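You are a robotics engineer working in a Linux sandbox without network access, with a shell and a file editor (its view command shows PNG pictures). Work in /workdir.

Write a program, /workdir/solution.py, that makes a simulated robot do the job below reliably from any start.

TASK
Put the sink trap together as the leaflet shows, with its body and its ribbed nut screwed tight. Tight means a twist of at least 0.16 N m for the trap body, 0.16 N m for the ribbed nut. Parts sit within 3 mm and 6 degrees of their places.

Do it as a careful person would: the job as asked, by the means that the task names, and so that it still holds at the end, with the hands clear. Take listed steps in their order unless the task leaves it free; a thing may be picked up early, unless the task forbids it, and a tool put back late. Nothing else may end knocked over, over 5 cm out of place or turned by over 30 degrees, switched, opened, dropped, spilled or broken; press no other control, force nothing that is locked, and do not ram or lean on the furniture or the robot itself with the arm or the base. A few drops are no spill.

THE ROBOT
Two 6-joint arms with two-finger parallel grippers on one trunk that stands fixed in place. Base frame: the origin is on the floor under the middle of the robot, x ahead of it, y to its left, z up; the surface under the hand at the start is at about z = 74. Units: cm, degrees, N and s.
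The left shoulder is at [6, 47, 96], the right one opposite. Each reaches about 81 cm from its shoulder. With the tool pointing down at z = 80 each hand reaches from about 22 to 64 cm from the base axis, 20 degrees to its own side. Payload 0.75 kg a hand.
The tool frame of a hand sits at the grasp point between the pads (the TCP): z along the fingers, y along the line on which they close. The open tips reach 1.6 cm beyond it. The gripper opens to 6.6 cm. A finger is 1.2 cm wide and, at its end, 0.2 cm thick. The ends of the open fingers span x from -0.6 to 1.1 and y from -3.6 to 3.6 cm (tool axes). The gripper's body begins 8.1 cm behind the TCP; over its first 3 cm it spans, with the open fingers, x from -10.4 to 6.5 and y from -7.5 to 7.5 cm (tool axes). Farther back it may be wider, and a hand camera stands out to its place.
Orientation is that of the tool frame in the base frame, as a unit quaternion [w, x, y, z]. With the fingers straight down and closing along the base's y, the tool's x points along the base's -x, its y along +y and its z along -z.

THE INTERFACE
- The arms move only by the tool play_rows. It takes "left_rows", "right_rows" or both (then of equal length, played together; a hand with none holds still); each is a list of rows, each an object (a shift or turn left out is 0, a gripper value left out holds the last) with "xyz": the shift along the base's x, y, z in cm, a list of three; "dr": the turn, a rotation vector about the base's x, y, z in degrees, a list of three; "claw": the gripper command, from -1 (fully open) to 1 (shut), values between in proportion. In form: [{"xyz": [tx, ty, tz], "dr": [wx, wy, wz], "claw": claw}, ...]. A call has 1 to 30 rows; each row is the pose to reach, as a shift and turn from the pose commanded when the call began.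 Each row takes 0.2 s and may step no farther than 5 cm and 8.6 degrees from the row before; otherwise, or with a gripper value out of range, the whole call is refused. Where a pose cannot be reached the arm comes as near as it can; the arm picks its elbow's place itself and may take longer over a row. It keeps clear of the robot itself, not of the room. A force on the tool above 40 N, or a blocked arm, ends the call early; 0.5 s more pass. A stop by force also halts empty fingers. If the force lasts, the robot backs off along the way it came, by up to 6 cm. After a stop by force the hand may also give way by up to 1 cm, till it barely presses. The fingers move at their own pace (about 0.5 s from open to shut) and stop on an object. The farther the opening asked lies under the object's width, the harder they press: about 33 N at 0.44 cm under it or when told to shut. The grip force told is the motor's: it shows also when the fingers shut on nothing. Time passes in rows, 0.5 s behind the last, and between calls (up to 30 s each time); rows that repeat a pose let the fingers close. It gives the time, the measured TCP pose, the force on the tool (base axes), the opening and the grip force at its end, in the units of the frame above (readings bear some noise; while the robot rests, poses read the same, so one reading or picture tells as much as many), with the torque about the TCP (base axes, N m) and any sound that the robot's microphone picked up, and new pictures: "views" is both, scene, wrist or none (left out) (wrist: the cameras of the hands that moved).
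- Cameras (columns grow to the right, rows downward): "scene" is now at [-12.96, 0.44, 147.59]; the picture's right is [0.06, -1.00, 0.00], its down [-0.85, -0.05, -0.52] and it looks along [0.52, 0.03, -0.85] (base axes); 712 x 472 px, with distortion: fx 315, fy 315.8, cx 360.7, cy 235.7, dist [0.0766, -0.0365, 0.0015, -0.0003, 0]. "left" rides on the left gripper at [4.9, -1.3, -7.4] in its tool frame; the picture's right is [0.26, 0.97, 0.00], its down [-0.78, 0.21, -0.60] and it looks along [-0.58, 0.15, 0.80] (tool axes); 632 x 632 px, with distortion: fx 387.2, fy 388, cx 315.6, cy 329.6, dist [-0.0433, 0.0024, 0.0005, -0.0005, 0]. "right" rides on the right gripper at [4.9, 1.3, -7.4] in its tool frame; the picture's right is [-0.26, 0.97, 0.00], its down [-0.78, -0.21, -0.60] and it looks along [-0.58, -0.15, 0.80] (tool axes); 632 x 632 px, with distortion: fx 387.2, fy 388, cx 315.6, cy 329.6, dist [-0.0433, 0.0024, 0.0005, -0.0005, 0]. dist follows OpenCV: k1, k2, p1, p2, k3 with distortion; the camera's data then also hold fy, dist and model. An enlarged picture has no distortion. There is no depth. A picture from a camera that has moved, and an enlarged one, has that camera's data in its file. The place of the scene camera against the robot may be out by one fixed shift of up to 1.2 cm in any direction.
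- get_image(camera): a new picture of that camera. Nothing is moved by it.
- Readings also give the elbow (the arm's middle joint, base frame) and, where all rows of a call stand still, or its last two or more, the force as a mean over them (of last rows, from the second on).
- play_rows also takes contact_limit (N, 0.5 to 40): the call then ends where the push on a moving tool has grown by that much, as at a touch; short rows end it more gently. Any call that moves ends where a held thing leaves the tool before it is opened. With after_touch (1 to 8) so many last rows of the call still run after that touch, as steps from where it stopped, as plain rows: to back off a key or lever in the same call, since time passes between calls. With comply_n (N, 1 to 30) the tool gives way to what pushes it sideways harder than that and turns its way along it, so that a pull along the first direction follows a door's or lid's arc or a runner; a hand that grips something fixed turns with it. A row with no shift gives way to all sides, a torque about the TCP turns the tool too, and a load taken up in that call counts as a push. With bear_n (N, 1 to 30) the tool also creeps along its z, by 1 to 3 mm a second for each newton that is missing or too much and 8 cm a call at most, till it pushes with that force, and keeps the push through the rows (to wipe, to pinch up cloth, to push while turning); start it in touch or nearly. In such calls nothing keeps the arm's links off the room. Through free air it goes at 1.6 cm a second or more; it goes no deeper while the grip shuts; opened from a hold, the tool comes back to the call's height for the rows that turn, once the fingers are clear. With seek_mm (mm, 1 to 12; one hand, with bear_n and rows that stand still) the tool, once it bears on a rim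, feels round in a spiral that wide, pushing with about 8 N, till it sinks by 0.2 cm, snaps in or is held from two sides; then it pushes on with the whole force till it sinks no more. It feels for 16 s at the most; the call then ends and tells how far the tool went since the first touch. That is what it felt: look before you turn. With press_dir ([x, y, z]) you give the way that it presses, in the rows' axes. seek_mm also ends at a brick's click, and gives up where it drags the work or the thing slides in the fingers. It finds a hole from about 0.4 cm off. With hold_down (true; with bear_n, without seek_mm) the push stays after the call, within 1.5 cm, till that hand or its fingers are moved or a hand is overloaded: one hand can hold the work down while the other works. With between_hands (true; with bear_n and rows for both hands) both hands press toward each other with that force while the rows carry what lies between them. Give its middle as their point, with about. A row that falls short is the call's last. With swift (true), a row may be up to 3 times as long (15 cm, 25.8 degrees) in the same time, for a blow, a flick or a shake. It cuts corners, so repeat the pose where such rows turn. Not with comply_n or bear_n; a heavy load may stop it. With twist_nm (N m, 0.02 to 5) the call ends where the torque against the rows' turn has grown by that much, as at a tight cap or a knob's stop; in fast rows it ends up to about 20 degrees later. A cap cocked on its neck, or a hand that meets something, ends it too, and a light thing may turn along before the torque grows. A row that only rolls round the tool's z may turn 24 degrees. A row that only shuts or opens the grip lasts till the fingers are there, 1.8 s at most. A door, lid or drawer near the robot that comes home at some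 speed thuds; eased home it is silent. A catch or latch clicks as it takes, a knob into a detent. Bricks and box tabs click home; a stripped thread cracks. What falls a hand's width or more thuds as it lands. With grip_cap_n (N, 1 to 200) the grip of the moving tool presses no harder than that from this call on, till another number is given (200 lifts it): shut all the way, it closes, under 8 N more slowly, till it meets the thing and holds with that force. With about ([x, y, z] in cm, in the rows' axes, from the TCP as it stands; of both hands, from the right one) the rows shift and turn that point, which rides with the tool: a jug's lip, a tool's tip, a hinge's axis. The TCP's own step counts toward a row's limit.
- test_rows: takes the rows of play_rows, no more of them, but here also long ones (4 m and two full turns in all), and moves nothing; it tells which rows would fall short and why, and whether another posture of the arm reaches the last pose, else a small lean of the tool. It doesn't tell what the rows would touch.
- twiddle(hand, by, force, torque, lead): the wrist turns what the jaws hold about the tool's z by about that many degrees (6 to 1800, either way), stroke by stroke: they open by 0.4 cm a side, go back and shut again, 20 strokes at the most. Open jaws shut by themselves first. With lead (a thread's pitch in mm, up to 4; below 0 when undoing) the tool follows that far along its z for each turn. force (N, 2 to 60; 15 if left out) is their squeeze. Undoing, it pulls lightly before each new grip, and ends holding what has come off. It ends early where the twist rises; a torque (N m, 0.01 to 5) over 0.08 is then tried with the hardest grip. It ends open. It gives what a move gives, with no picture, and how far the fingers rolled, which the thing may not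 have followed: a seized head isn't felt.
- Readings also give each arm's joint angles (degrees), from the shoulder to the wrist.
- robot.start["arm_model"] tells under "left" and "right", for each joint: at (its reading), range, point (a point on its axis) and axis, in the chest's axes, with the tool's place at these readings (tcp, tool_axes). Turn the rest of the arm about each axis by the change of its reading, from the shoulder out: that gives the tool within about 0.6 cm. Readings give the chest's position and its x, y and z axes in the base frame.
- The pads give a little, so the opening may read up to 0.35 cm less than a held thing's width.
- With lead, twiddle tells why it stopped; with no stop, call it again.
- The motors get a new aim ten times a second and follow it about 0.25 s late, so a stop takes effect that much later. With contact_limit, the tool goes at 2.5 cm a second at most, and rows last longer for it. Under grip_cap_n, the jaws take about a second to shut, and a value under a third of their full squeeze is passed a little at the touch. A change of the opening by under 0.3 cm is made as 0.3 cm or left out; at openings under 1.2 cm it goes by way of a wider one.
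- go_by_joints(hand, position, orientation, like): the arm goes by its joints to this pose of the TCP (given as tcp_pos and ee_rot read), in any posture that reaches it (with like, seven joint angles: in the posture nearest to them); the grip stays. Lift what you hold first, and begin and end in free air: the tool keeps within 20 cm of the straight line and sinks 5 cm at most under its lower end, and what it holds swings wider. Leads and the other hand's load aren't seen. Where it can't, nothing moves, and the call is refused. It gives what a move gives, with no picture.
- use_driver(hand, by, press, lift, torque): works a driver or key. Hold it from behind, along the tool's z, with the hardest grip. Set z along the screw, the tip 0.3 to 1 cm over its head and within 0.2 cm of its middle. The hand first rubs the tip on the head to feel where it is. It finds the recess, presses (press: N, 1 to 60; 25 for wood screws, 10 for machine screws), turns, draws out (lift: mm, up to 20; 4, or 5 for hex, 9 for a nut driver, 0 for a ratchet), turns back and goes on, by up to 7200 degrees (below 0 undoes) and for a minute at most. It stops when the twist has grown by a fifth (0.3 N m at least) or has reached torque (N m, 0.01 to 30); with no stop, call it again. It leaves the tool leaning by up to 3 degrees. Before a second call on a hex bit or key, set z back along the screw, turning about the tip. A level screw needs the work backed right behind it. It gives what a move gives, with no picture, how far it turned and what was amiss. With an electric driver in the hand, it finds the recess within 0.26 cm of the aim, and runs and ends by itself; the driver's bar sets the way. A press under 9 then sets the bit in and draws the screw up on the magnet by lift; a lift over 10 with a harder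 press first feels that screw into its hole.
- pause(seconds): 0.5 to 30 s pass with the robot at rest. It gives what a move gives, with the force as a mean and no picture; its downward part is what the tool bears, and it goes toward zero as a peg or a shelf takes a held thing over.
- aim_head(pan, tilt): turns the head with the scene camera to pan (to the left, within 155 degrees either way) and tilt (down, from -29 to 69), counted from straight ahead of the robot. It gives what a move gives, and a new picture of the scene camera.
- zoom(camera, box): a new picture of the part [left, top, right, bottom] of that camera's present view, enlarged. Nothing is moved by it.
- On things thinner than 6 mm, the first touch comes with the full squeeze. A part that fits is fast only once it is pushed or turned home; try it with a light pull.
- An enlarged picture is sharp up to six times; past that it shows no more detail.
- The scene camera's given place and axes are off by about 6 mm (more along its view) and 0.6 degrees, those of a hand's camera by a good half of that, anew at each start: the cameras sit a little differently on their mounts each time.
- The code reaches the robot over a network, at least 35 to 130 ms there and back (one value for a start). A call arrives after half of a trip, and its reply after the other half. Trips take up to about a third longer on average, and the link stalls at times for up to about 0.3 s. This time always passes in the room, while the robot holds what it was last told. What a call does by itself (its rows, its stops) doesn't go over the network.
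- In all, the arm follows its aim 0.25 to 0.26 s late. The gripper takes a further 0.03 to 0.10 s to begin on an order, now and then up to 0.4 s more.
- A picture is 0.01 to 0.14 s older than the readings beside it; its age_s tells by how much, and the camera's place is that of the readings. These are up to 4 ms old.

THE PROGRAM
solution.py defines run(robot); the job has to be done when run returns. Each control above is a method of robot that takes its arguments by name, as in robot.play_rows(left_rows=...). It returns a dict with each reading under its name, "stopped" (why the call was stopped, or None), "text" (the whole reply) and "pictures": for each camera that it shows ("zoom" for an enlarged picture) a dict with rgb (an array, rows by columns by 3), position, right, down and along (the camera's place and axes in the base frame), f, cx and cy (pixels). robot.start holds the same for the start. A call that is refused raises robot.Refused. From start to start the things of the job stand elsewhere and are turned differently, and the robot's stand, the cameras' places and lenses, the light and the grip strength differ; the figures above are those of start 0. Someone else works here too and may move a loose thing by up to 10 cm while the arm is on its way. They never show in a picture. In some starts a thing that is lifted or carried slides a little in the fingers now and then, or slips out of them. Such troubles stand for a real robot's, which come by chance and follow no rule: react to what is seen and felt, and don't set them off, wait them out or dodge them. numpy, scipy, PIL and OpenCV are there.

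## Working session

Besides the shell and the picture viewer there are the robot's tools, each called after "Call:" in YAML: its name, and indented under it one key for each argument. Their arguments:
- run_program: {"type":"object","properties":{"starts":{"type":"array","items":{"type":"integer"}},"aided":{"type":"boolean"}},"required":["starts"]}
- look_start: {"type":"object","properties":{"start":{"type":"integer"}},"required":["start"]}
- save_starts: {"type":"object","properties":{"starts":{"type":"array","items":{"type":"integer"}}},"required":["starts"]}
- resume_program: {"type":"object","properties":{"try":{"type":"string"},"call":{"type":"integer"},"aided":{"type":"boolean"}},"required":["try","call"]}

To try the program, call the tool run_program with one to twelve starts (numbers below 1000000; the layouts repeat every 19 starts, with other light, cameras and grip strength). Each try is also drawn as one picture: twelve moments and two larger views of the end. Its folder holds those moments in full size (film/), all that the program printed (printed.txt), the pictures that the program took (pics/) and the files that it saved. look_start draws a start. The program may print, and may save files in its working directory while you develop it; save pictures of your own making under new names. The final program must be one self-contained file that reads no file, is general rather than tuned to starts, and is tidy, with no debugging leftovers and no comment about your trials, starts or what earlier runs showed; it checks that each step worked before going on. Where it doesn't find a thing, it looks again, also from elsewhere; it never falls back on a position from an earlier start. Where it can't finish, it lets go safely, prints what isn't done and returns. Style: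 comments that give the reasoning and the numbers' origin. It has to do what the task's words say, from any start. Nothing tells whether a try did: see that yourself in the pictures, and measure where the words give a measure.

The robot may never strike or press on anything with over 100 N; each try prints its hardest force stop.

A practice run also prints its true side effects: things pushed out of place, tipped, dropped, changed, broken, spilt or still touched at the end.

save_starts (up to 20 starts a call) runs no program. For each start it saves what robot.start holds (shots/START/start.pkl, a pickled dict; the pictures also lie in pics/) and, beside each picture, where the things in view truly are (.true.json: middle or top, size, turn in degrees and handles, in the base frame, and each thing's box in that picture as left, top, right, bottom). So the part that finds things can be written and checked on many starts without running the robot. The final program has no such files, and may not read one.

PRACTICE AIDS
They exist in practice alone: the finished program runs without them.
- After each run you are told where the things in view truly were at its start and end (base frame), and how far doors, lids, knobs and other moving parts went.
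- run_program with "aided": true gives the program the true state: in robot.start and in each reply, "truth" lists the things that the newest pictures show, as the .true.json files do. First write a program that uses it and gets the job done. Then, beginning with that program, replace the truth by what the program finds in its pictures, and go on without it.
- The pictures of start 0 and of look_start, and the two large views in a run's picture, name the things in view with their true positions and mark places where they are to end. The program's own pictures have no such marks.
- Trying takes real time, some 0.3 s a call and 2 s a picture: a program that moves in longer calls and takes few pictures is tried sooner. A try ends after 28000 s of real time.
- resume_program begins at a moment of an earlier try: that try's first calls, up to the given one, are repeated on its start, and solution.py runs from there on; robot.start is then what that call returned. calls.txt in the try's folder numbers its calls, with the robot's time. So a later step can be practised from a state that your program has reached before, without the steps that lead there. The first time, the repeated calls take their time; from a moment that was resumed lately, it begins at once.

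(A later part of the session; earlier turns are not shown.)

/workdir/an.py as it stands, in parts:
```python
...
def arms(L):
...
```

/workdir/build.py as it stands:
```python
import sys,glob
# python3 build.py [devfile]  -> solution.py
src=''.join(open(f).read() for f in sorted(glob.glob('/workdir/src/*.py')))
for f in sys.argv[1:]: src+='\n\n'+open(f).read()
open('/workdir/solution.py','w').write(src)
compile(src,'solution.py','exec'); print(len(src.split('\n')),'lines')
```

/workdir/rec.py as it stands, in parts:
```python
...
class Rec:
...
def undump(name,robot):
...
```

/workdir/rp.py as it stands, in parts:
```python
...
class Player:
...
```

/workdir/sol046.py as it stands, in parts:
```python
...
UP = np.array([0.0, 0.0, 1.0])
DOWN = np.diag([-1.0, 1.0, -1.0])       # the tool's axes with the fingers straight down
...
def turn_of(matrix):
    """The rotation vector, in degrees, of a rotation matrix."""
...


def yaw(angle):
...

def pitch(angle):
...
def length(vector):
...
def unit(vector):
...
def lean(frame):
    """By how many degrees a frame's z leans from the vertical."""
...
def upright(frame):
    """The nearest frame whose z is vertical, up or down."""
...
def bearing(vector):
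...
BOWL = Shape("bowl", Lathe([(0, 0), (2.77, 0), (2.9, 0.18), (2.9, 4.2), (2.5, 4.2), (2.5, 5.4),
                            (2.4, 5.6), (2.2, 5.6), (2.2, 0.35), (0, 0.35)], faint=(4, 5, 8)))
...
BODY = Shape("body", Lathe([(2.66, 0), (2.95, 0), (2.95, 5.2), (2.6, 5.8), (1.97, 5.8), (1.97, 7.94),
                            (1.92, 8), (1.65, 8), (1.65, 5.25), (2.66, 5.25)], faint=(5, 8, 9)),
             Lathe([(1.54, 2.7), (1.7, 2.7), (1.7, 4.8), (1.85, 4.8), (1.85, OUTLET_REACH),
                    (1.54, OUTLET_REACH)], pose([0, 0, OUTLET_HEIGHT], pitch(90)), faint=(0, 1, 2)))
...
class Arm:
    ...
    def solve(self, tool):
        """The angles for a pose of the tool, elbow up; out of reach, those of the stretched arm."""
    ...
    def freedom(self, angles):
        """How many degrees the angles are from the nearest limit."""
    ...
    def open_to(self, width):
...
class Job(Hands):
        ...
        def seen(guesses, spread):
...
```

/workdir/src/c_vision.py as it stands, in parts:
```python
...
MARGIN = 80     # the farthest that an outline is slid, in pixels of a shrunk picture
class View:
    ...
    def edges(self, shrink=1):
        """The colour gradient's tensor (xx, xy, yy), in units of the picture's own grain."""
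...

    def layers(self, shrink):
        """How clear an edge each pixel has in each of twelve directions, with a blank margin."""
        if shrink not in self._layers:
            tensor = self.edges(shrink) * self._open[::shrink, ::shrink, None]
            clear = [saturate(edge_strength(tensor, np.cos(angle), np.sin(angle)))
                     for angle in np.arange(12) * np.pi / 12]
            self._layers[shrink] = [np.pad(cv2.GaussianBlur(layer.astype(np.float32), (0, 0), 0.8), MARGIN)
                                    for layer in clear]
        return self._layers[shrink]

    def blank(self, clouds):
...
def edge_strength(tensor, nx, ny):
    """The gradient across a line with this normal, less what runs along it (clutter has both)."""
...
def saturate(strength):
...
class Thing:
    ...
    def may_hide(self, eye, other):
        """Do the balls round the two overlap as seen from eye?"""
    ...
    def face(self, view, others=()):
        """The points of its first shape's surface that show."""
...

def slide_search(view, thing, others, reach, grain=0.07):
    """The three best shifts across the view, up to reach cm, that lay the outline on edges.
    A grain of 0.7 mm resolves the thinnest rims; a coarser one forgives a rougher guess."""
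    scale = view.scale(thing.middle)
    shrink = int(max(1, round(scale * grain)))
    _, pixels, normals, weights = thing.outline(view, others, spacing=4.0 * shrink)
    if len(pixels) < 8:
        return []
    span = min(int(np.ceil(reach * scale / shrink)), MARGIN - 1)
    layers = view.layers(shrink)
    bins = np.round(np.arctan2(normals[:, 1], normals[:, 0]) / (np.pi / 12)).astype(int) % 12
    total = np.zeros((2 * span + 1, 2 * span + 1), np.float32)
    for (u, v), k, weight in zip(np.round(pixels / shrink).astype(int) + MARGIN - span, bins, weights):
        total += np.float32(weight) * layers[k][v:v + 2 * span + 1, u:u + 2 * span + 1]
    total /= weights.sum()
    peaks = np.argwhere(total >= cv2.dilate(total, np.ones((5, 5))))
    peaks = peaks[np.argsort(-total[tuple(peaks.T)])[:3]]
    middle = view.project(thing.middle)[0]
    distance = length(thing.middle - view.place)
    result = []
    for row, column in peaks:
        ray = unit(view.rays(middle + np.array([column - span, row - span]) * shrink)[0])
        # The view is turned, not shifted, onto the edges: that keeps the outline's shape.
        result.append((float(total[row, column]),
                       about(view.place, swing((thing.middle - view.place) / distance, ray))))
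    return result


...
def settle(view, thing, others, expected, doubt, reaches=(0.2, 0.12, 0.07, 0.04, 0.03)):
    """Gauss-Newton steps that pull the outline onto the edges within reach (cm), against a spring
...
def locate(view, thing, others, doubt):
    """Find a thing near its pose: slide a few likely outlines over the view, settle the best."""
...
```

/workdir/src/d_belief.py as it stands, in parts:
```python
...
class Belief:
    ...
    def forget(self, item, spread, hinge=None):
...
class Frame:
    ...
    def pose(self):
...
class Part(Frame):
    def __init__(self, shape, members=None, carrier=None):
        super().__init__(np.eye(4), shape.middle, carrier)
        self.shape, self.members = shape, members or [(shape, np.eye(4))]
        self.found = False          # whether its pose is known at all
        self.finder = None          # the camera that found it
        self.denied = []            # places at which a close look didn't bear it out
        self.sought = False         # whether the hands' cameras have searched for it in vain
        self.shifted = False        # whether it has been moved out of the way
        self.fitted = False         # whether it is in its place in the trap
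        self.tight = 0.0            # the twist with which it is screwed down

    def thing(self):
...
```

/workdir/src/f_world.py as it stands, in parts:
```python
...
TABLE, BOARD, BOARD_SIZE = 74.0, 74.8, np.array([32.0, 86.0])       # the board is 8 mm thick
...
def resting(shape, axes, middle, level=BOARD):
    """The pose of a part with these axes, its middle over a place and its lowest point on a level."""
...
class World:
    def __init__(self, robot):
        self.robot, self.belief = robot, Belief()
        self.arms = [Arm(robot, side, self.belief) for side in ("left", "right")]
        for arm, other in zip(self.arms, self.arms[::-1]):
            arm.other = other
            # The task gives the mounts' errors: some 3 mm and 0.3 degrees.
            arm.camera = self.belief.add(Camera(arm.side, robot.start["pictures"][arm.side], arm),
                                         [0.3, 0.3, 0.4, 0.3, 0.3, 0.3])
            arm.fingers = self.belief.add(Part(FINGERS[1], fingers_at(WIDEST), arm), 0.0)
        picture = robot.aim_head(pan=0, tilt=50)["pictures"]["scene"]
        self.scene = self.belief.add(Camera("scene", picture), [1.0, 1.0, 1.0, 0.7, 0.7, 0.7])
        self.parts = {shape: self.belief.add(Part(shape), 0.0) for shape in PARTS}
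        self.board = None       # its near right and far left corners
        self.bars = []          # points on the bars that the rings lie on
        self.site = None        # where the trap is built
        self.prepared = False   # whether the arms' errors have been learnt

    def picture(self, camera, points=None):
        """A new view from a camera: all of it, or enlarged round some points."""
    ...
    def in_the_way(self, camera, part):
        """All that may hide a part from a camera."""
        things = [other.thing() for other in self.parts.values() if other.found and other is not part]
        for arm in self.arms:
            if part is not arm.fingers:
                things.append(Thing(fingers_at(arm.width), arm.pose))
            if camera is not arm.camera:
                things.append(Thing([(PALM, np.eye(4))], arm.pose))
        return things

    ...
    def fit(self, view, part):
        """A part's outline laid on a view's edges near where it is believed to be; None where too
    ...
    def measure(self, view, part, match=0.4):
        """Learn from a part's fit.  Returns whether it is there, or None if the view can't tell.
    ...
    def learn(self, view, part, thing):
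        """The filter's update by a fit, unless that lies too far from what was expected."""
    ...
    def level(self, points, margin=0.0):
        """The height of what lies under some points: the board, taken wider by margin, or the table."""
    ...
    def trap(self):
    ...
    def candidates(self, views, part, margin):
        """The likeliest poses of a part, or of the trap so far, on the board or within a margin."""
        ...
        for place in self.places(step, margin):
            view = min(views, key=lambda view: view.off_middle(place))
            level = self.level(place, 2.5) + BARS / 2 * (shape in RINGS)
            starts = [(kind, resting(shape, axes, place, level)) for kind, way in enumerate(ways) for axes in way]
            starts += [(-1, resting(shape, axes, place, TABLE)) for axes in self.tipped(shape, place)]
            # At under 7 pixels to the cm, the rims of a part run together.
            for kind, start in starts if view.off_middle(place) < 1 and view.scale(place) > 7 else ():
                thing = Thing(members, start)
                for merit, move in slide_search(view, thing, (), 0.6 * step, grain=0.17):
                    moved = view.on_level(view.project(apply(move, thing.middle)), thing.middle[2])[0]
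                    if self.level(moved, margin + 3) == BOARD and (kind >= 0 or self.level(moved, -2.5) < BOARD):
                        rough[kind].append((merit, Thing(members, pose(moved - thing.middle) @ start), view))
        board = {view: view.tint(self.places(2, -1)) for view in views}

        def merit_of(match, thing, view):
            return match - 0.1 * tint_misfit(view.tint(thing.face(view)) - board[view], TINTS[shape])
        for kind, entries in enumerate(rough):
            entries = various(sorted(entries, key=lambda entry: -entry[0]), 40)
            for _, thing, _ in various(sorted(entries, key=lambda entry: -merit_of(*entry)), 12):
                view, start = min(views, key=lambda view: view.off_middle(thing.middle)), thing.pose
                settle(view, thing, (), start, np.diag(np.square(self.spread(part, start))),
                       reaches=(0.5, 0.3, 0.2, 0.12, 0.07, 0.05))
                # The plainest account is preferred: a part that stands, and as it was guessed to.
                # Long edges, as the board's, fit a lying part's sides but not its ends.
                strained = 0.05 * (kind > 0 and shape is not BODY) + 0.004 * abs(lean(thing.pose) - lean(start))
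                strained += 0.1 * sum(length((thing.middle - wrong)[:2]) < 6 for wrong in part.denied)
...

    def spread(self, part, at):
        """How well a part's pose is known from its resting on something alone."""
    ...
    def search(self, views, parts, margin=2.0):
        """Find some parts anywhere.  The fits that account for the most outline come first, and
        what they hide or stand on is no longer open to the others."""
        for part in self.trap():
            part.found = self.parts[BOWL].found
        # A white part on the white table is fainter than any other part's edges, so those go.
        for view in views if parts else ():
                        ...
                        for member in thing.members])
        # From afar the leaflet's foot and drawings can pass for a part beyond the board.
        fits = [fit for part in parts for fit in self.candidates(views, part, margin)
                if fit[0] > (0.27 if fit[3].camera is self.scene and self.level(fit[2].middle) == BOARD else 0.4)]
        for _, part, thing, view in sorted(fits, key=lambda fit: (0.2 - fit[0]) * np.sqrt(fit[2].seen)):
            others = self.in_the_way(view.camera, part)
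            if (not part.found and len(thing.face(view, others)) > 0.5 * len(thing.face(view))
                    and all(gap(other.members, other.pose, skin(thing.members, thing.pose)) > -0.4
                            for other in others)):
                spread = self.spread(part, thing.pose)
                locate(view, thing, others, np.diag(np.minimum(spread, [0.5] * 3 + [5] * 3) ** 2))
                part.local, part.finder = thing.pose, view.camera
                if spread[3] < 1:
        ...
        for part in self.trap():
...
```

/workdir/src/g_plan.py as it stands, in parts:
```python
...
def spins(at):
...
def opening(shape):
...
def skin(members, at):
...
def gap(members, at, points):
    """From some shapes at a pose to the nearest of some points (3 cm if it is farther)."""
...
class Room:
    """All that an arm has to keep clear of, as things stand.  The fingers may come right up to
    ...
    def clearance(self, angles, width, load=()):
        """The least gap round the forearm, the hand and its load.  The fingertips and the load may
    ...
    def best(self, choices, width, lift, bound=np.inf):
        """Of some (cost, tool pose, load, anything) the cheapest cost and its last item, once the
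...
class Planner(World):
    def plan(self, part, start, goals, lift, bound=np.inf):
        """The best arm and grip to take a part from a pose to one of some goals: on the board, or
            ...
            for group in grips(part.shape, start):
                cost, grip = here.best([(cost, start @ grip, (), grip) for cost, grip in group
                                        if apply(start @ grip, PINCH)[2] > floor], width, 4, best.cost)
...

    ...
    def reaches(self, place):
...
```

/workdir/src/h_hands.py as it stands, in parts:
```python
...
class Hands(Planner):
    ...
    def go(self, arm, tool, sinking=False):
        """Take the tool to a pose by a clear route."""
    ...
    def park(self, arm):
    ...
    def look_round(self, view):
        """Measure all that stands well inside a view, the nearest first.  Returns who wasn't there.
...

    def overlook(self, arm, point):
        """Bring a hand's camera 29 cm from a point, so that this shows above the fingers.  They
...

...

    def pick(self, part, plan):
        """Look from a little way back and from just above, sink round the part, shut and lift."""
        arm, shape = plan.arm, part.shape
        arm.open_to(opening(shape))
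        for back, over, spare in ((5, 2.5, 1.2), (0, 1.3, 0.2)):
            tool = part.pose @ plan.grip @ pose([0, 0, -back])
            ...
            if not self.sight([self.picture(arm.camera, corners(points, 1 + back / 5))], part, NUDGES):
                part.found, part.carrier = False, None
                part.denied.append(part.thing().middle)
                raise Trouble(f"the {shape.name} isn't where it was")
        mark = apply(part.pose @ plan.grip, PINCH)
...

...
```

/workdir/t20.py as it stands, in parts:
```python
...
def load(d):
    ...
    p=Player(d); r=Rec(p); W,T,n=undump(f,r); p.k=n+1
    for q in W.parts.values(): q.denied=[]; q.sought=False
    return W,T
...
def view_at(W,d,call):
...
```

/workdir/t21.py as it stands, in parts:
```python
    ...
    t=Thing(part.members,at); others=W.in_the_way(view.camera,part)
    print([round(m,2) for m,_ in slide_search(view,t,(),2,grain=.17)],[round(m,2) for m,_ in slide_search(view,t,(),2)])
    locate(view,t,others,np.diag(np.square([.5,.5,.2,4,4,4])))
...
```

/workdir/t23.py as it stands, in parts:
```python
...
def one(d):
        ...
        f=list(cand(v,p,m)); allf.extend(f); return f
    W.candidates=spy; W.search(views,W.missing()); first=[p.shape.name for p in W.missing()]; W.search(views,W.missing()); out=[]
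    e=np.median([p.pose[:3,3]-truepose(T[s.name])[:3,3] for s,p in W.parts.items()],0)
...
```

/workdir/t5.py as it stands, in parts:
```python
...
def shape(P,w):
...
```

```bash
cd /workdir && cat > ed.py <<'E'
def sub(f,a,b):
    f='src/'+f if not f.endswith('.py') or f.startswith(('a_','b_','c_','d_','e_','f_','g_','h_','i_')) else f
    s=open(f).read(); assert s.count(a)==1,(f,a,s.count(a)); open(f,'w').write(s.replace(a,b))
E
python3 - <<'E'
from ed import sub
sub('c_vision.py','''    def layers(self, shrink):
        """How clear an edge each pixel has in each of twelve directions, with a blank margin."""
        if shrink not in self._layers:
            tensor = self.edges(shrink) * self._open[::shrink, ::shrink, None]
            clear = [saturate(edge_strength(tensor, np.cos(angle), np.sin(angle)))
                     for angle in np.arange(12) * np.pi / 12]
            self._layers[shrink] = [np.pad(cv2.GaussianBlur(layer.astype(np.float32), (0, 0), 0.8), MARGIN)
                                    for layer in clear]
        return self._layers[shrink]
''','''    def layers(self, shrink, sharp):
        """How clear an edge each pixel has in each of twelve directions, with a blank margin.
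        With sharp, only what stands out from the pixels beside it counts: in a shrunk picture,
        shading and soft shadows would drown the outline of a white part on the white table."""
        if (shrink, sharp) not in self._layers:
            first = 1 if sharp else shrink
            tensor, layers = self.edges(first) * self._open[::first, ::first, None], []
            for angle in np.arange(12) * np.pi / 12:
                strength = edge_strength(tensor, np.cos(angle), np.sin(angle)).astype(np.float32)
                if sharp:
                    strength = 4 * np.maximum(strength - cv2.GaussianBlur(strength, (0, 0), 2.5), 0)
                    strength = cv2.dilate(strength, np.ones((shrink | 1, shrink | 1)))[::shrink, ::shrink]
                layers.append(np.pad(cv2.GaussianBlur(saturate(strength), (0, 0), 0.8), MARGIN))
            self._layers[shrink, sharp] = layers
        return self._layers[shrink, sharp]
''')
sub('c_vision.py','''def slide_search(view, thing, others, reach, grain=0.07):
    """The three best shifts across the view, up to reach cm, that lay the outline on edges.
    A grain of 0.7 mm resolves the thinnest rims; a coarser one forgives a rougher guess."""
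    scale = view.scale(thing.middle)
    shrink = int(max(1, round(scale * grain)))
''','''def slide_search(view, thing, others, reach, rough=False):
    """The three best shifts across the view, up to reach cm, that lay the outline on edges.
    Pixels of 0.7 mm resolve the thinnest rims; those of 1.7 mm forgive a rough guess."""
    scale = view.scale(thing.middle)
    shrink = int(max(1, round(scale * (0.17 if rough else 0.07))))
''')
sub('c_vision.py','layers = view.layers(shrink)','layers = view.layers(shrink, sharp=rough)')
sub('f_world.py','0.6 * step, grain=0.17)','0.6 * step, rough=True)')
sub('f_world.py','''                settle(view, thing, (), start, np.diag(np.square(self.spread(part, start))),
''','''                others = [other for other in self.in_the_way(view.camera, part) if other.may_hide(view.place, thing)]
                settle(view, thing, others, start, np.diag(np.square(self.spread(part, start))),
''')
sub('f_world.py','''        self.prepared = False   # whether the arms' errors have been learnt
''','''        self.prepared = False   # whether the arms' errors have been learnt
        self.combed = 0         # how often the hands' cameras have searched the board
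''')
sub('d_belief.py','''        self.sought = False ''','''        self.gripped = []       # the tool's axes in the tries to take it
        self.sought = False ''')
s=open('src/h_hands.py').read()
a=s.index('    def overlook('); b=s.index('    def pick(')
s=s[:a]+'''    def overlook(self, point, attempt):
        """A hand camera's view of a point from 29 cm, in each attempt from another side.  The fingers
        stay 11 cm or more over the board, higher than any part that isn't known to be there."""
        arm = self.arms[np.argmin(self.reaches(point))]
        self.park(arm.other)
        room, ray = Room(self, arm), arm.camera.local[:3, :3] @ unit([0, -0.3, 1])      # above the fingers
        for slant, side in itertools.product((0, 10, 20, -10), np.roll((0, -35, 35), attempt)):
            axes = yaw(bearing(point - arm.shoulder) + side) @ pitch(-slant) @ DOWN
            tool = pose(point - axes @ (ray * 29 + arm.camera.local[:3, 3]), axes)
            if arm.freedom(arm.solve(tool)) > 3 and room.clearance(arm.solve(tool), arm.width) > 2.5:
                self.go(arm, tool)
                return self.picture(arm.camera)
        return None

    def deny(self, part):
        part.denied.append(part.thing().middle)
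        part.found, part.carrier = False, None

    def comb(self):
        """Search for what is missing with the hands' cameras, over the board and the table round
        it, beginning where it was last seen or suspected."""
        (x, y), sought = self.board.mean(0), self.missing()
        spots = [np.array([x + dx, y + dy, BOARD]) for dx in (-8, 13) for dy in range(-40, 41, 16)]
        for spot in sorted(spots, key=lambda spot: min(length(spot - part.pose[:3, 3]) for part in sought)):
            if view := self.missing() and self.overlook(spot, self.combed):
                for other in self.look_round(view):
                    other.found = other.fitted
                missing = self.missing()
                self.search([view], missing, margin=12)
                # A drawing on the leaflet can pass for a part, but not from two sides.
                for part in missing:
                    view = part.found and self.overlook(part.thing().middle, self.combed + 1)
                    if view and self.measure(view, part, match=0.35) is False:
                        self.deny(part)
        for arm in self.arms:
            self.park(arm)
        for part in sought:
            part.sought = not part.found
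        self.combed += 1

'''+s[b:]
open('src/h_hands.py','w').write(s)
sub('h_hands.py','''                part.found, part.carrier = False, None
                part.denied.append(part.thing().middle)
                raise''','''                self.deny(part)
                raise''')
sub('h_hands.py','''        arm.open_to(opening(shape))
        for back''','''        part.gripped.append((part.pose @ plan.grip)[:3, :3])
        arm.open_to(opening(shape))
        for back''')
sub('g_plan.py','''        for arm in self.arms:
            here = Room(''','''
        def worn(tool):
            """A grip that has come to nothing twice is given up for one that is 25 degrees from it."""
            return 1.5 * max(sum(length(turn_of(tool[:3, :3] @ axes.T)) < 25 for axes in part.gripped) - 1, 0)
        for arm in self.arms:
            here = Room(''')
sub('g_plan.py','''here.best([(cost, start @ grip, (), grip) for cost, grip in group''','''here.best([(cost + worn(start @ grip), start @ grip, (), grip) for cost, grip in group''')
s=open('t20.py').read()
s=s.replace("q.denied=[]; q.sought=False","q.denied=[]; q.sought=False; q.gripped=[]\n    W.combed=0")
open('t20.py','w').write(s)
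E
sed -i 's/grain=.17/rough=True/' t21.py; OMP_NUM_THREADS=1 python3 t21.py; (OMP_NUM_THREADS=1 timeout 570 python3 t23.py '049*' '048*' 2>&1 | cut -c1-220)
```

```text
[0.56, 0.24, 0.19] [0.41, 0.35, 0.3]
63 match 0.54 seen 46 [53.95 29.88 77.68] lean 93 bear -68 outlet z -0.33 tint [ 0.34  0.27 -0.01] median [np.float32(0.21), np.float32(0.29)]
   0.34 match 0.38 least 0.37 seen 57 [62.94 15.07 79.06] lean 32 bear -0 outlet z -0.53
   0.33 match 0.37 least 0.34 seen 58 [63.06 15.26 78.98] lean 32 bear -4 outlet z -0.52
   0.31 match 0.36 least 0.32 seen 60 [62.97 15.08 79.04] lean 33 bear 0 outlet z -0.53
   0.28 match 0.32 least 0.30 seen 55 [62.72 11.1  78.96] lean 32 bear -17 outlet z -0.53
29.374349117279053
[0.58, 0.34, 0.29] [0.41, 0.2, 0.17]
69 match 0.55 seen 55 [54.   29.97 77.66] lean 93 bear -68 outlet z -0.33 tint [ 0.19  0.29 -0.01] median [np.float32(0.18), np.float32(0.19)]
   0.50 match 0.54 least 0.51 seen 55 [54.01 29.96 77.63] lean 93 bear -68 outlet z -0.34
   0.50 match 0.53 least 0.50 seen 54 [53.99 29.95 77.67] lean 93 bear -68 outlet z -0.40
   0.42 match 0.46 least 0.41 seen 52 [53.96 29.91 77.66] lean 92 bear -70 outlet z -0.45
   0.22 match 0.31 least 0.25 seen 50 [53.09 32.43 77.62] lean 102 bear 104 outlet z -0.37
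26.24509882926941
[0.65, 0.38, 0.3] [0.4, 0.3, 0.3]
39 match 0.50 seen 46 [53.96 29.76 77.72] lean 93 bear -68 outlet z -0.40 tint [ 0.24  0.25 -0.01] median [np.float32(0.19), np.float32(0.19)]
   0.40 match 0.51 least 0.35 seen 46 [53.7  29.66 78.  ] lean 93 bear -68 outlet z -0.40
   0.34 match 0.38 least 0.34 seen 62 [53.   31.66 78.02] lean 88 bear 110 outlet z -0.39
   0.31 match 0.35 least 0.32 seen 65 [52.38 31.44 77.58] lean 88 bear 111 outlet z -0.26
   0.29 match 0.33 least 0.30 seen 51 [53.09 29.43 77.56] lean 93 bear -68 outlet z -0.25
9.190684080123901
048_start23 35s scale 10.8 bow 75 bas 60 sea 76 bod 58 pip 50 was 66 nut 53 soc 74 gri 54 sto 76 []
048_start24 36s scale 10.6 bow 77 bas 53 sea 84 bod 58 pip 68 was 63 nut 77 soc 68 gri 59 sto 73 []
048_start26 34s scale 10.4 bow 69 bas 58 sea 80 bod 37 pip 62 was 50 nut 67 soc 63 gri 55 sto 67 []
048_start27 37s scale 11.0 bow 80 bas 58 sea 91 bod 73 pip 69 was 68 nut 77 soc 68 gri 59 sto 81 []
048_start28 35s scale 10.9 bow 65 bas 44 sea 77 bod 44 pip 57 was 58 nut 74 soc 64 gri 48 sto 64 []
048_start29 35s scale 10.9 bow 75 bas 51 sea 89 bod 59 pip 57 was 61 nut 69 soc 66 gri 66 sto 72 []
048_start30 47s scale 10.3 bow 68 bas 54 sea 83 **bod 35(WRONG [ 2.17 -5.23  0.23] 88) pip 61 was 56 nut 71 soc 67 gri 56 sto 74 ['body']
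048_start31 34s scale 10.8 bow 70 bas 63 sea 88 bod 54 pip 57 was 57 nut 66 soc 67 gri 70 sto 75 []
048_start33 35s scale 10.4 bow 73 bas 55 sea 79 bod 54 pip 57 was 51 nut 72 soc 59 gri 45 sto 66 []
048_start34 34s scale 10.7 bow 77 bas 57 sea 90 bod 57 pip 63 was 63 nut 61 soc 70 gri 67 sto 76 []
048_start35 34s scale 11.5 bow 72 bas 53 sea 82 bod 82 pip 65 was 63 nut 74 soc 65 gri 54 sto 77 []
048_start37 33s scale 10.8 bow 79 bas 58 sea 88 bod 67 pip 81 was 59 nut 68 soc 67 gri 63 sto 77 []
049_start48 32s scale 10.7 bow 75 bas 43 sea 80 bod 51 pip 57 was 55 nut 73 soc 67 gri 73 sto 68 []
049_start49 33s scale 10.3 bow 77 bas 58 sea 83 bod 44 pip 59 was 60 nut 74 soc 69 gri 61 sto 74 []
049_start50 35s scale 10.7 bow 74 bas 57 sea 78 bod 57 pip 60 was 52 nut 76 soc 70 gri 67 sto 76 []
049_start51 35s scale 10.8 bow 77 bas 61 sea 86 bod 58 pip 63 was 62 nut 71 soc 70 gri 64 sto 65 []
049_start55 33s scale 10.3 bow 73 bas 55 sea 80 bod 63 pip 55 was 48 nut 75 soc 66 gri 65 sto 69 []
049_start58 33s scale 10.3 bow 75 bas 48 sea 77 bod 69 pip 59 was 56 nut 76 soc 65 gri 52 sto 77 []
049_start59 36s scale 10.7 bow 81 bas 58 sea 89 bod 50 pip 61 was 70 nut 71 soc 72 gri 62 sto 80 []
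049_start60 38s scale 10.6 bow 74 bas 57 sea 91 bod 58 pip 66 was 56 nut 63 soc 67 gri 66 sto 71 []
049_start63 39s scale 10.7 bow 69 bas 63 sea 84 bod 71 pip 62 was 59 nut 69 soc 73 gri 64 sto 74 []
049_start64 37s scale 10.3 bow 75 bas 63 sea 87 bod 48 pip 62 was 52 nut 75 soc 71 gri 65 sto 73 []
049_start68 36s scale 10.4 bow 76 bas 58 sea 86 bod 43 pip 51 was 57 nut 76 soc 72 gri 60 sto 75 []
049_start76 36s scale 10.4 bow 73 bas 61 sea 83 bod 69 pip 59 was 58 nut 74 soc 59 gri 66 sto 75 []
```

```bash
cd /workdir && python3 - <<'E'
from ed import sub
sub('c_vision.py','''    total /= weights.sum()
''','''    # Print, as on the leaflet, gives some edge to any outline anywhere; that much doesn't count.
    total = (total - rough * total.mean()) / weights.sum()
''')
sub('f_world.py','''        # From afar the leaflet's foot and drawings can pass for a part beyond the board.
        fits = [fit for part in parts for fit in self.candidates(views, part, margin)
                if fit[0] > (0.27 if fit[3].camera is self.scene and self.level(fit[2].middle) == BOARD else 0.4)]
        for _, part, thing, view in sorted(fits, key=lambda fit: (0.2 - fit[0]) * np.sqrt(fit[2].seen)):
            others = self.in_the_way(view.camera, part)
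            if (not part.found and len(thing.face(view, others)) > 0.5 * len(thing.face(view))
                    and all(gap(other.members, other.pose, skin(thing.members, thing.pose)) > -0.4
                            for other in others)):
                spread = self.spread(part, thing.pose)
''','''        fits, open_to_find = [fit for part in parts for fit in self.candidates(views, part, margin)], list(parts)
        for merit, part, thing, view in sorted(fits, key=lambda fit: (0.2 - fit[0]) * np.sqrt(fit[2].seen)):
            others = self.in_the_way(view.camera, part)
            if (merit > 0.25 and not part.found and len(thing.face(view, others)) > 0.5 * len(thing.face(view))
                    and all(gap(other.members, other.pose, skin(thing.members, thing.pose)) > -0.4
                            for other in others)):
                # Wrong fits come to 0.35, and true ones on the white table may be as poor as that.
                if merit < 0.4:
                    part.local = thing.pose if part in open_to_find else part.local
                    open_to_find = [other for other in open_to_find if other is not part]
                    continue
                spread = self.spread(part, thing.pose)
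''')
E
OMP_NUM_THREADS=1 python3 t21.py;  OMP_NUM_THREADS=1 python3 - <<'E'
from t20 import *
d='runs/049_start64'
log=Player(d).log
print([(i,k['camera'],n) for i,(n,k,c) in enumerate(log) if i>240 and i<330 and c['pictures']])
E
grep -v "^     m\|glide" runs/049_start64/out.txt | sed -n 18,40p | cut -c1-200
```

```text
[0.33, 0.0, -0.04] [0.41, 0.35, 0.3]
63 match 0.54 seen 46 [53.95 29.88 77.68] lean 93 bear -68 outlet z -0.33 tint [ 0.34  0.27 -0.01] median [np.float32(0.21), np.float32(0.29)]
   0.47 match 0.50 least 0.48 seen 44 [53.99 29.83 77.65] lean 92 bear -69 outlet z -0.33
   0.39 match 0.43 least 0.38 seen 56 [53.11 31.72 77.96] lean 90 bear 108 outlet z -0.44
   0.39 match 0.42 least 0.38 seen 57 [53.17 31.74 77.9 ] lean 90 bear 109 outlet z -0.34
   0.34 match 0.38 least 0.37 seen 57 [62.94 15.07 79.06] lean 32 bear -0 outlet z -0.53
28.786104202270508
[0.37, 0.13, 0.08] [0.41, 0.2, 0.17]
69 match 0.55 seen 55 [54.   29.97 77.66] lean 93 bear -68 outlet z -0.33 tint [ 0.19  0.29 -0.01] median [np.float32(0.18), np.float32(0.19)]
   0.50 match 0.54 least 0.51 seen 55 [54.01 29.96 77.63] lean 93 bear -68 outlet z -0.34
   0.42 match 0.46 least 0.41 seen 52 [53.96 29.91 77.66] lean 92 bear -70 outlet z -0.45
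   0.20 match 0.33 least 0.22 seen 66 [54.98 31.58 75.4 ] lean 79 bear 20 outlet z -0.40
   0.19 match 0.25 least 0.15 seen 60 [53.34 31.72 77.61] lean 91 bear 110 outlet z -0.33
24.96980857849121
[0.42, 0.15, 0.08] [0.4, 0.3, 0.3]
39 match 0.50 seen 46 [53.96 29.76 77.72] lean 93 bear -68 outlet z -0.40 tint [ 0.24  0.25 -0.01] median [np.float32(0.19), np.float32(0.19)]
   0.40 match 0.51 least 0.35 seen 46 [53.7  29.66 78.  ] lean 93 bear -68 outlet z -0.40
   0.31 match 0.35 least 0.32 seen 65 [52.38 31.44 77.58] lean 88 bear 111 outlet z -0.26
   0.31 match 0.35 least 0.32 seen 65 [52.37 31.44 77.59] lean 88 bear 111 outlet z -0.26
   0.29 match 0.33 least 0.30 seen 51 [53.09 29.43 77.56] lean 93 bear -68 outlet z -0.25
10.116271018981934
[(241, 'left', 'zoom'), (242, 'right', 'zoom'), (248, 'left', 'zoom'), (258, 'left', 'get_image'), (267, 'scene', 'zoom'), (268, 'scene', 'zoom'), (269, 'scene', 'zoom'), (270, 'scene', 'zoom'), (273, 'left', 'get_image'), (274, 'right', 'get_image'), (275, 'left', 'zoom'), (276, 'right', 'zoom'), (282, 'left', 'zoom'), (284, 'left', 'zoom'), (292, 'left', 'zoom'), (302, 'scene', 'zoom'), (303, 'scene', 'zoom'), (304, 'scene', 'zoom'), (305, 'scene', 'zoom'), (308, 'left', 'get_image'), (309, 'right', 'get_image'), (310, 'left', 'zoom'), (311, 'right', 'zoom'), (312, 'left', 'zoom'), (313, 'right', 'zoom'), (317, 'right', 'get_image'), (320, 'left', 'get_image'), (323, 'right', 'get_image'), (326, 'left', 'get_image'), (329, 'right', 'get_image')]
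  held 137 0.26 lean 0.6 seal[29.2, 16.5] t1 z77.4
   aim 141 [-0.12 -0.06  9.07] lean 0.4 seal[27.3, -1.8] t0 z83.9 bowl[27.4, -1.9] t0 z74.8
   aim 144 [0.04 0.09 8.06] lean 9.5 seal[27.6, -1.9] t10 z82.2 bowl[27.4, -1.9] t0 z74.8
   aim 152 [ 0.01 -0.09  5.55] lean 9.6 seal[27.4, -1.9] t10 z79.7 bowl[27.4, -1.9] t0 z74.8
  inspect 156 seal True True [-0.01 -0.02  4.2 ] lean 0.3 seal[27.4, -1.9] t0 z79.0 bowl[27.4, -1.9] t0 z74.8
  inspect 172 seal True True [-0.04 -0.06  4.21] lean 0.3 seal[27.4, -2.0] t0 z79.0 bowl[27.4, -1.9] t0 z74.8
== fit the body  t 301.8 n 173 (call 173)
  pick body left cost 12.3 slant -90 q [-17.  40.  84.  17.  60. 160.] -> [-36.  57.  51.  -8.  84.  57.] [46.47  7.09 77.75] body[51.2, 38.6] t90 z73.7
  held 195 3.9 lean 90.3 body[51.0, 38.7] t90 z75.5
== fit the body  t 370.0 n 210 (call 210)
  pick body left cost 4.6 slant 55 q [-27.  40.  93. -49.  43. -79.] -> [-48.  51.  60. -52.  90. 116.] [27.7  -1.34 80.24] body[44.9, 10.2] t90 z73.7
  held 230 3.87 lean 90.0 body[44.8, 10.2] t90 z75.3
   aim 236 [0.1  0.27 8.82] lean 0.4 body[27.7, -3.2] t0 z83.6 bowl[27.4, -1.9] t0 z74.8
  TROUBLE 242 the body isn't seen over the bowl
== fit the body (again)  t 468.6 n 262 (call 262)
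  inspect 276 seal True True [-0.04 -0.04  4.22] lean 0.4 seal[27.4, -2.0] t0 z79.0 bowl[27.4, -1.9] t0 z74.8
  pick body left cost 0.6 slant 25 q [ -28.   41.   77.   13.   84. -153.] -> [-67.  25.  94.   4.  37.  -9.] [27.56 -1.27 80.3 ] body[45.2, 30.2] t0 z74.8
  held 292 3.9 lean 0.1 body[45.2, 30.3] t0 z76.6
  !! 293 play_rows stopped in row 14 (left hand): the held thing left the tool; the commanded pose is now the measured one
  TROUBLE 294 the left arm was stopped (stopped in row 14 (left hand): the held thing left the tool; the commanded pose is now the measured one)
== fit the body (again)  t 547.6 n 300 (call 300)
  search 305 **body
  inspect 311 body False False [0.  0.  5.5] lean 0.0 body[42.7, 22.7] t25 z73.6 bowl[27.4, -1.9] t0 z74.8
```

```bash
cd /workdir && python3 - <<'E'
from ed import sub
s=open('src/f_world.py').read()
a=s.index('        fits, open_to_find ='); b=s.index("        for part in self.trap():\n            part.found = self.parts[BOWL].found\n",a)
s=s[:a]+'''        fits = [fit for part in parts for fit in self.candidates(views, part, margin) if fit[0] > 0.25]
        for part in parts:
            part.hint = None
        for merit, part, thing, view in sorted(fits, key=lambda fit: (0.2 - fit[0]) * np.sqrt(fit[2].seen)):
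            others = self.in_the_way(view.camera, part)
            if (part.found or part.hint is not None or len(thing.face(view, others)) < 0.5 * len(thing.face(view))
                    or any(gap(other.members, other.pose, skin(thing.members, thing.pose)) < -0.4 for other in others)):
                continue
            if merit < 0.4:     # wrong fits come to 0.35, and so may a true one on the white table
                part.hint = thing.middle
                continue
            spread = self.spread(part, thing.pose)
            locate(view, thing, others, np.diag(np.minimum(spread, [0.5] * 3 + [5] * 3) ** 2))
            part.local, part.finder = thing.pose, view.camera
            if spread[3] < 1:
                part.local = resting(part.shape, upright(thing.pose)[:3, :3], thing.middle, self.level(thing.middle))
            self.belief.forget(part, spread)
            part.found = self.learn(view, part, thing)
'''+s[b:]
open('src/f_world.py','w').write(s)
sub('d_belief.py','''        self.denied = [] ''','''        self.hint = None            # where a fit was too poor to go by, but worth a close look
        self.denied = [] ''')
sub('h_hands.py','''        for spot in sorted(spots, key=lambda spot: min(length(spot - part.pose[:3, 3]) for part in sought)):
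''','''        spots.sort(key=lambda spot: min(length(spot - part.pose[:3, 3]) for part in sought))
        for spot in [part.hint for part in sought if part.hint is not None] + spots:
''')
sub('h_hands.py','beginning where it was last seen or suspected.','beginning where it is suspected or was last seen.')
s=open('t20.py').read()
s=s.replace("q.gripped=[]","q.gripped=[]; q.hint=None")
open('t20.py','w').write(s)
s=open('t23.py').read()
s=s.replace("first=[p.shape.name for p in W.missing()]","first=[(p.shape.name,p.hint) for p in W.missing()]")
open('t23.py','w').write(s)
E
cat > t28.py <<'E'
from t20 import *
d='runs/049_start64'
f=glob.glob(d+'/state_547*')[0]
p=Player(d); r=Rec(p); W,T,n=undump(f,r); p.k=n+2
for q in W.parts.values(): q.gripped=[]; q.hint=None
views=[view_at(W,d,c) for c in (302,303,304,305)]
part=W.parts[BODY]; W.search(views,[part]); print(part.found,part.hint,part.pose[:3,3],lean(part.pose),bearing(part.pose[:3,0]),T['body'])
for m,_,t,v in sorted(W.candidates(views,part,2),key=lambda f:-f[0])[:4]: print('   %.2f match %.2f least %.2f seen %.0f'%(m,t.match,t.least_match,t.seen),t.middle,'lean %.0f bear %.0f outlet z %.2f'%(lean(t.pose),bearing(t.pose[:3,2]),t.pose[2,0]))
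sup=W.parts[BOWL]; goals=spins(upright(sup.pose)@pose(5.5*UP)); pl=W.plan(part,part.pose,goals,3); print(pl.cost,pl.arm and pl.arm.side)
E
OMP_NUM_THREADS=1 python3 t28.py; (OMP_NUM_THREADS=1 timeout 500 python3 t23.py '046*' '047*' '048_start[23][06]' '049_start[46][89]' 2>&1 | cut -c1-220)
```

```text
True None [44.92 21.59 76.23] 25.687843826927057 141.9140690946724 {'name': 'trap body', 'centre': [42.7, 22.7, 79.1], 'size': [8.8, 5.9, 8.0], 'yaw': 141.0, 'tilt': 25, 'foot_top_z': [73.6, 84.6], 'n': 300}
   0.64 match 0.73 least 0.61 seen 92 [43.59 22.67 79.76] lean 26 bear 142 outlet z -0.43
   0.64 match 0.73 least 0.61 seen 92 [43.59 22.67 79.76] lean 26 bear 142 outlet z -0.43
   0.40 match 0.49 least 0.43 seen 89 [43.43 22.36 79.7 ] lean 27 bear 126 outlet z -0.45
   0.27 match 0.33 least 0.27 seen 40 [55.75  6.27 79.78] lean 32 bear 0 outlet z -0.52
0.9998627623542131 left
/046_start2 38s scale 10.8 bow 78 bas 56 sea 86 bod 43 pip 59 was 56 nut 74 soc 66 gri 60 sto 78 []
/046_start3 39s scale 10.8 bow 72 bas 47 sea 84 bod 54 pip 57 was 60 nut 68 soc 65 gri 62 sto 68 []
/046_start4 37s scale 10.9 bow 77 bas 57 sea 79 bod 55 pip 59 was 60 nut 54 soc 71 gri 50 sto 74 []
/046_start5 37s scale 10.7 bow 68 bas 53 sea 69 bod 57 pip 48 was 48 nut 73 soc 57 gri 58 sto 64 []
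/046_start7 35s scale 10.3 bow 74 bas 60 sea 76 bod 47 pip 72 was 51 nut 76 soc 69 gri 63 sto 71 []
/046_start8 37s scale 11.1 bow 72 bas 53 sea 73 bod 69 pip 62 was 55 nut 77 soc 62 gri 60 sto 71 []
047_start10 35s scale 10.8 bow 76 bas 46 sea 83 bod 59 pip 60 was 54 nut 77 soc 63 gri 64 sto 64 []
047_start11 49s scale 10.2 bow 69 bas 58 sea 90 **bod 38 pip 56 was 57 nut 68 soc 68 gri 59 sto 76 [('body', array([52.96, 29.72, 77.87]))]
047_start12 33s scale 10.5 bow 76 **bas 1(WRONG [ 2.45  0.12 -1.26] 2) sea 81 bod 58 pip 56 was 55 nut 71 soc 66 gri 65 sto 78 []
047_start14 34s scale 10.2 bow 76 bas 50 sea 79 bod 56 pip 66 was 45 nut 73 soc 62 gri 45 sto 66 []
047_start15 37s scale 10.7 bow 68 bas 57 sea 79 bod 58 pip 60 was 62 nut 62 soc 68 gri 65 sto 75 []
047_start16 35s scale 11.4 bow 76 bas 59 sea 83 bod 78 pip 67 was 61 nut 72 soc 67 gri 56 sto 79 []
047_start18 34s scale 10.8 bow 66 bas 55 sea 83 bod 68 pip 71 was 61 nut 69 soc 65 gri 66 sto 76 []
047_start19 34s scale 10.4 bow 74 bas 53 sea 75 bod 61 pip 54 was 50 nut 75 soc 58 gri 65 sto 68 []
047_start23 37s scale 10.9 bow 77 bas 61 sea 80 bod 58 pip 49 was 61 nut 53 soc 74 gri 54 sto 73 []
047_start26 48s scale 10.4 bow 65 bas 57 sea 81 **bod 39 pip 62 was 54 nut 67 soc 63 gri 54 sto 67 [('body', array([50.64, 37.63, 78.29]))]
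047_start27 33s scale 11.1 bow 80 bas 61 sea 93 bod 74 pip 67 was 67 nut 73 soc 70 gri 61 sto 80 []
/047_start9 33s scale 10.6 bow 75 bas 54 sea 90 bod 51 pip 72 was 59 nut 76 soc 73 gri 59 sto 75 []
048_start26 43s scale 10.4 bow 69 bas 58 sea 80 **bod 37 pip 62 was 50 nut 67 soc 63 gri 55 sto 67 [('body', array([50.9 , 37.7 , 78.12]))]
048_start30 44s scale 10.3 bow 68 bas 54 sea 83 **bod 35 pip 61 was 56 nut 71 soc 67 gri 56 sto 74 [('body', array([54.45, 28.91, 77.88]))]
049_start48 30s scale 10.7 bow 75 bas 43 sea 80 bod 51 pip 57 was 55 nut 73 soc 67 gri 73 sto 68 []
049_start49 31s scale 10.3 bow 77 bas 58 sea 83 bod 44 pip 58 was 60 nut 74 soc 69 gri 61 sto 74 []
049_start68 31s scale 10.4 bow 76 bas 58 sea 86 bod 43 pip 51 was 57 nut 76 soc 72 gri 60 sto 75 []
```

```bash
cd /workdir && python3 build.py rec.py && python3 -m pyflakes solution.py 2>/dev/null | head
```

```text
2281 lines
```

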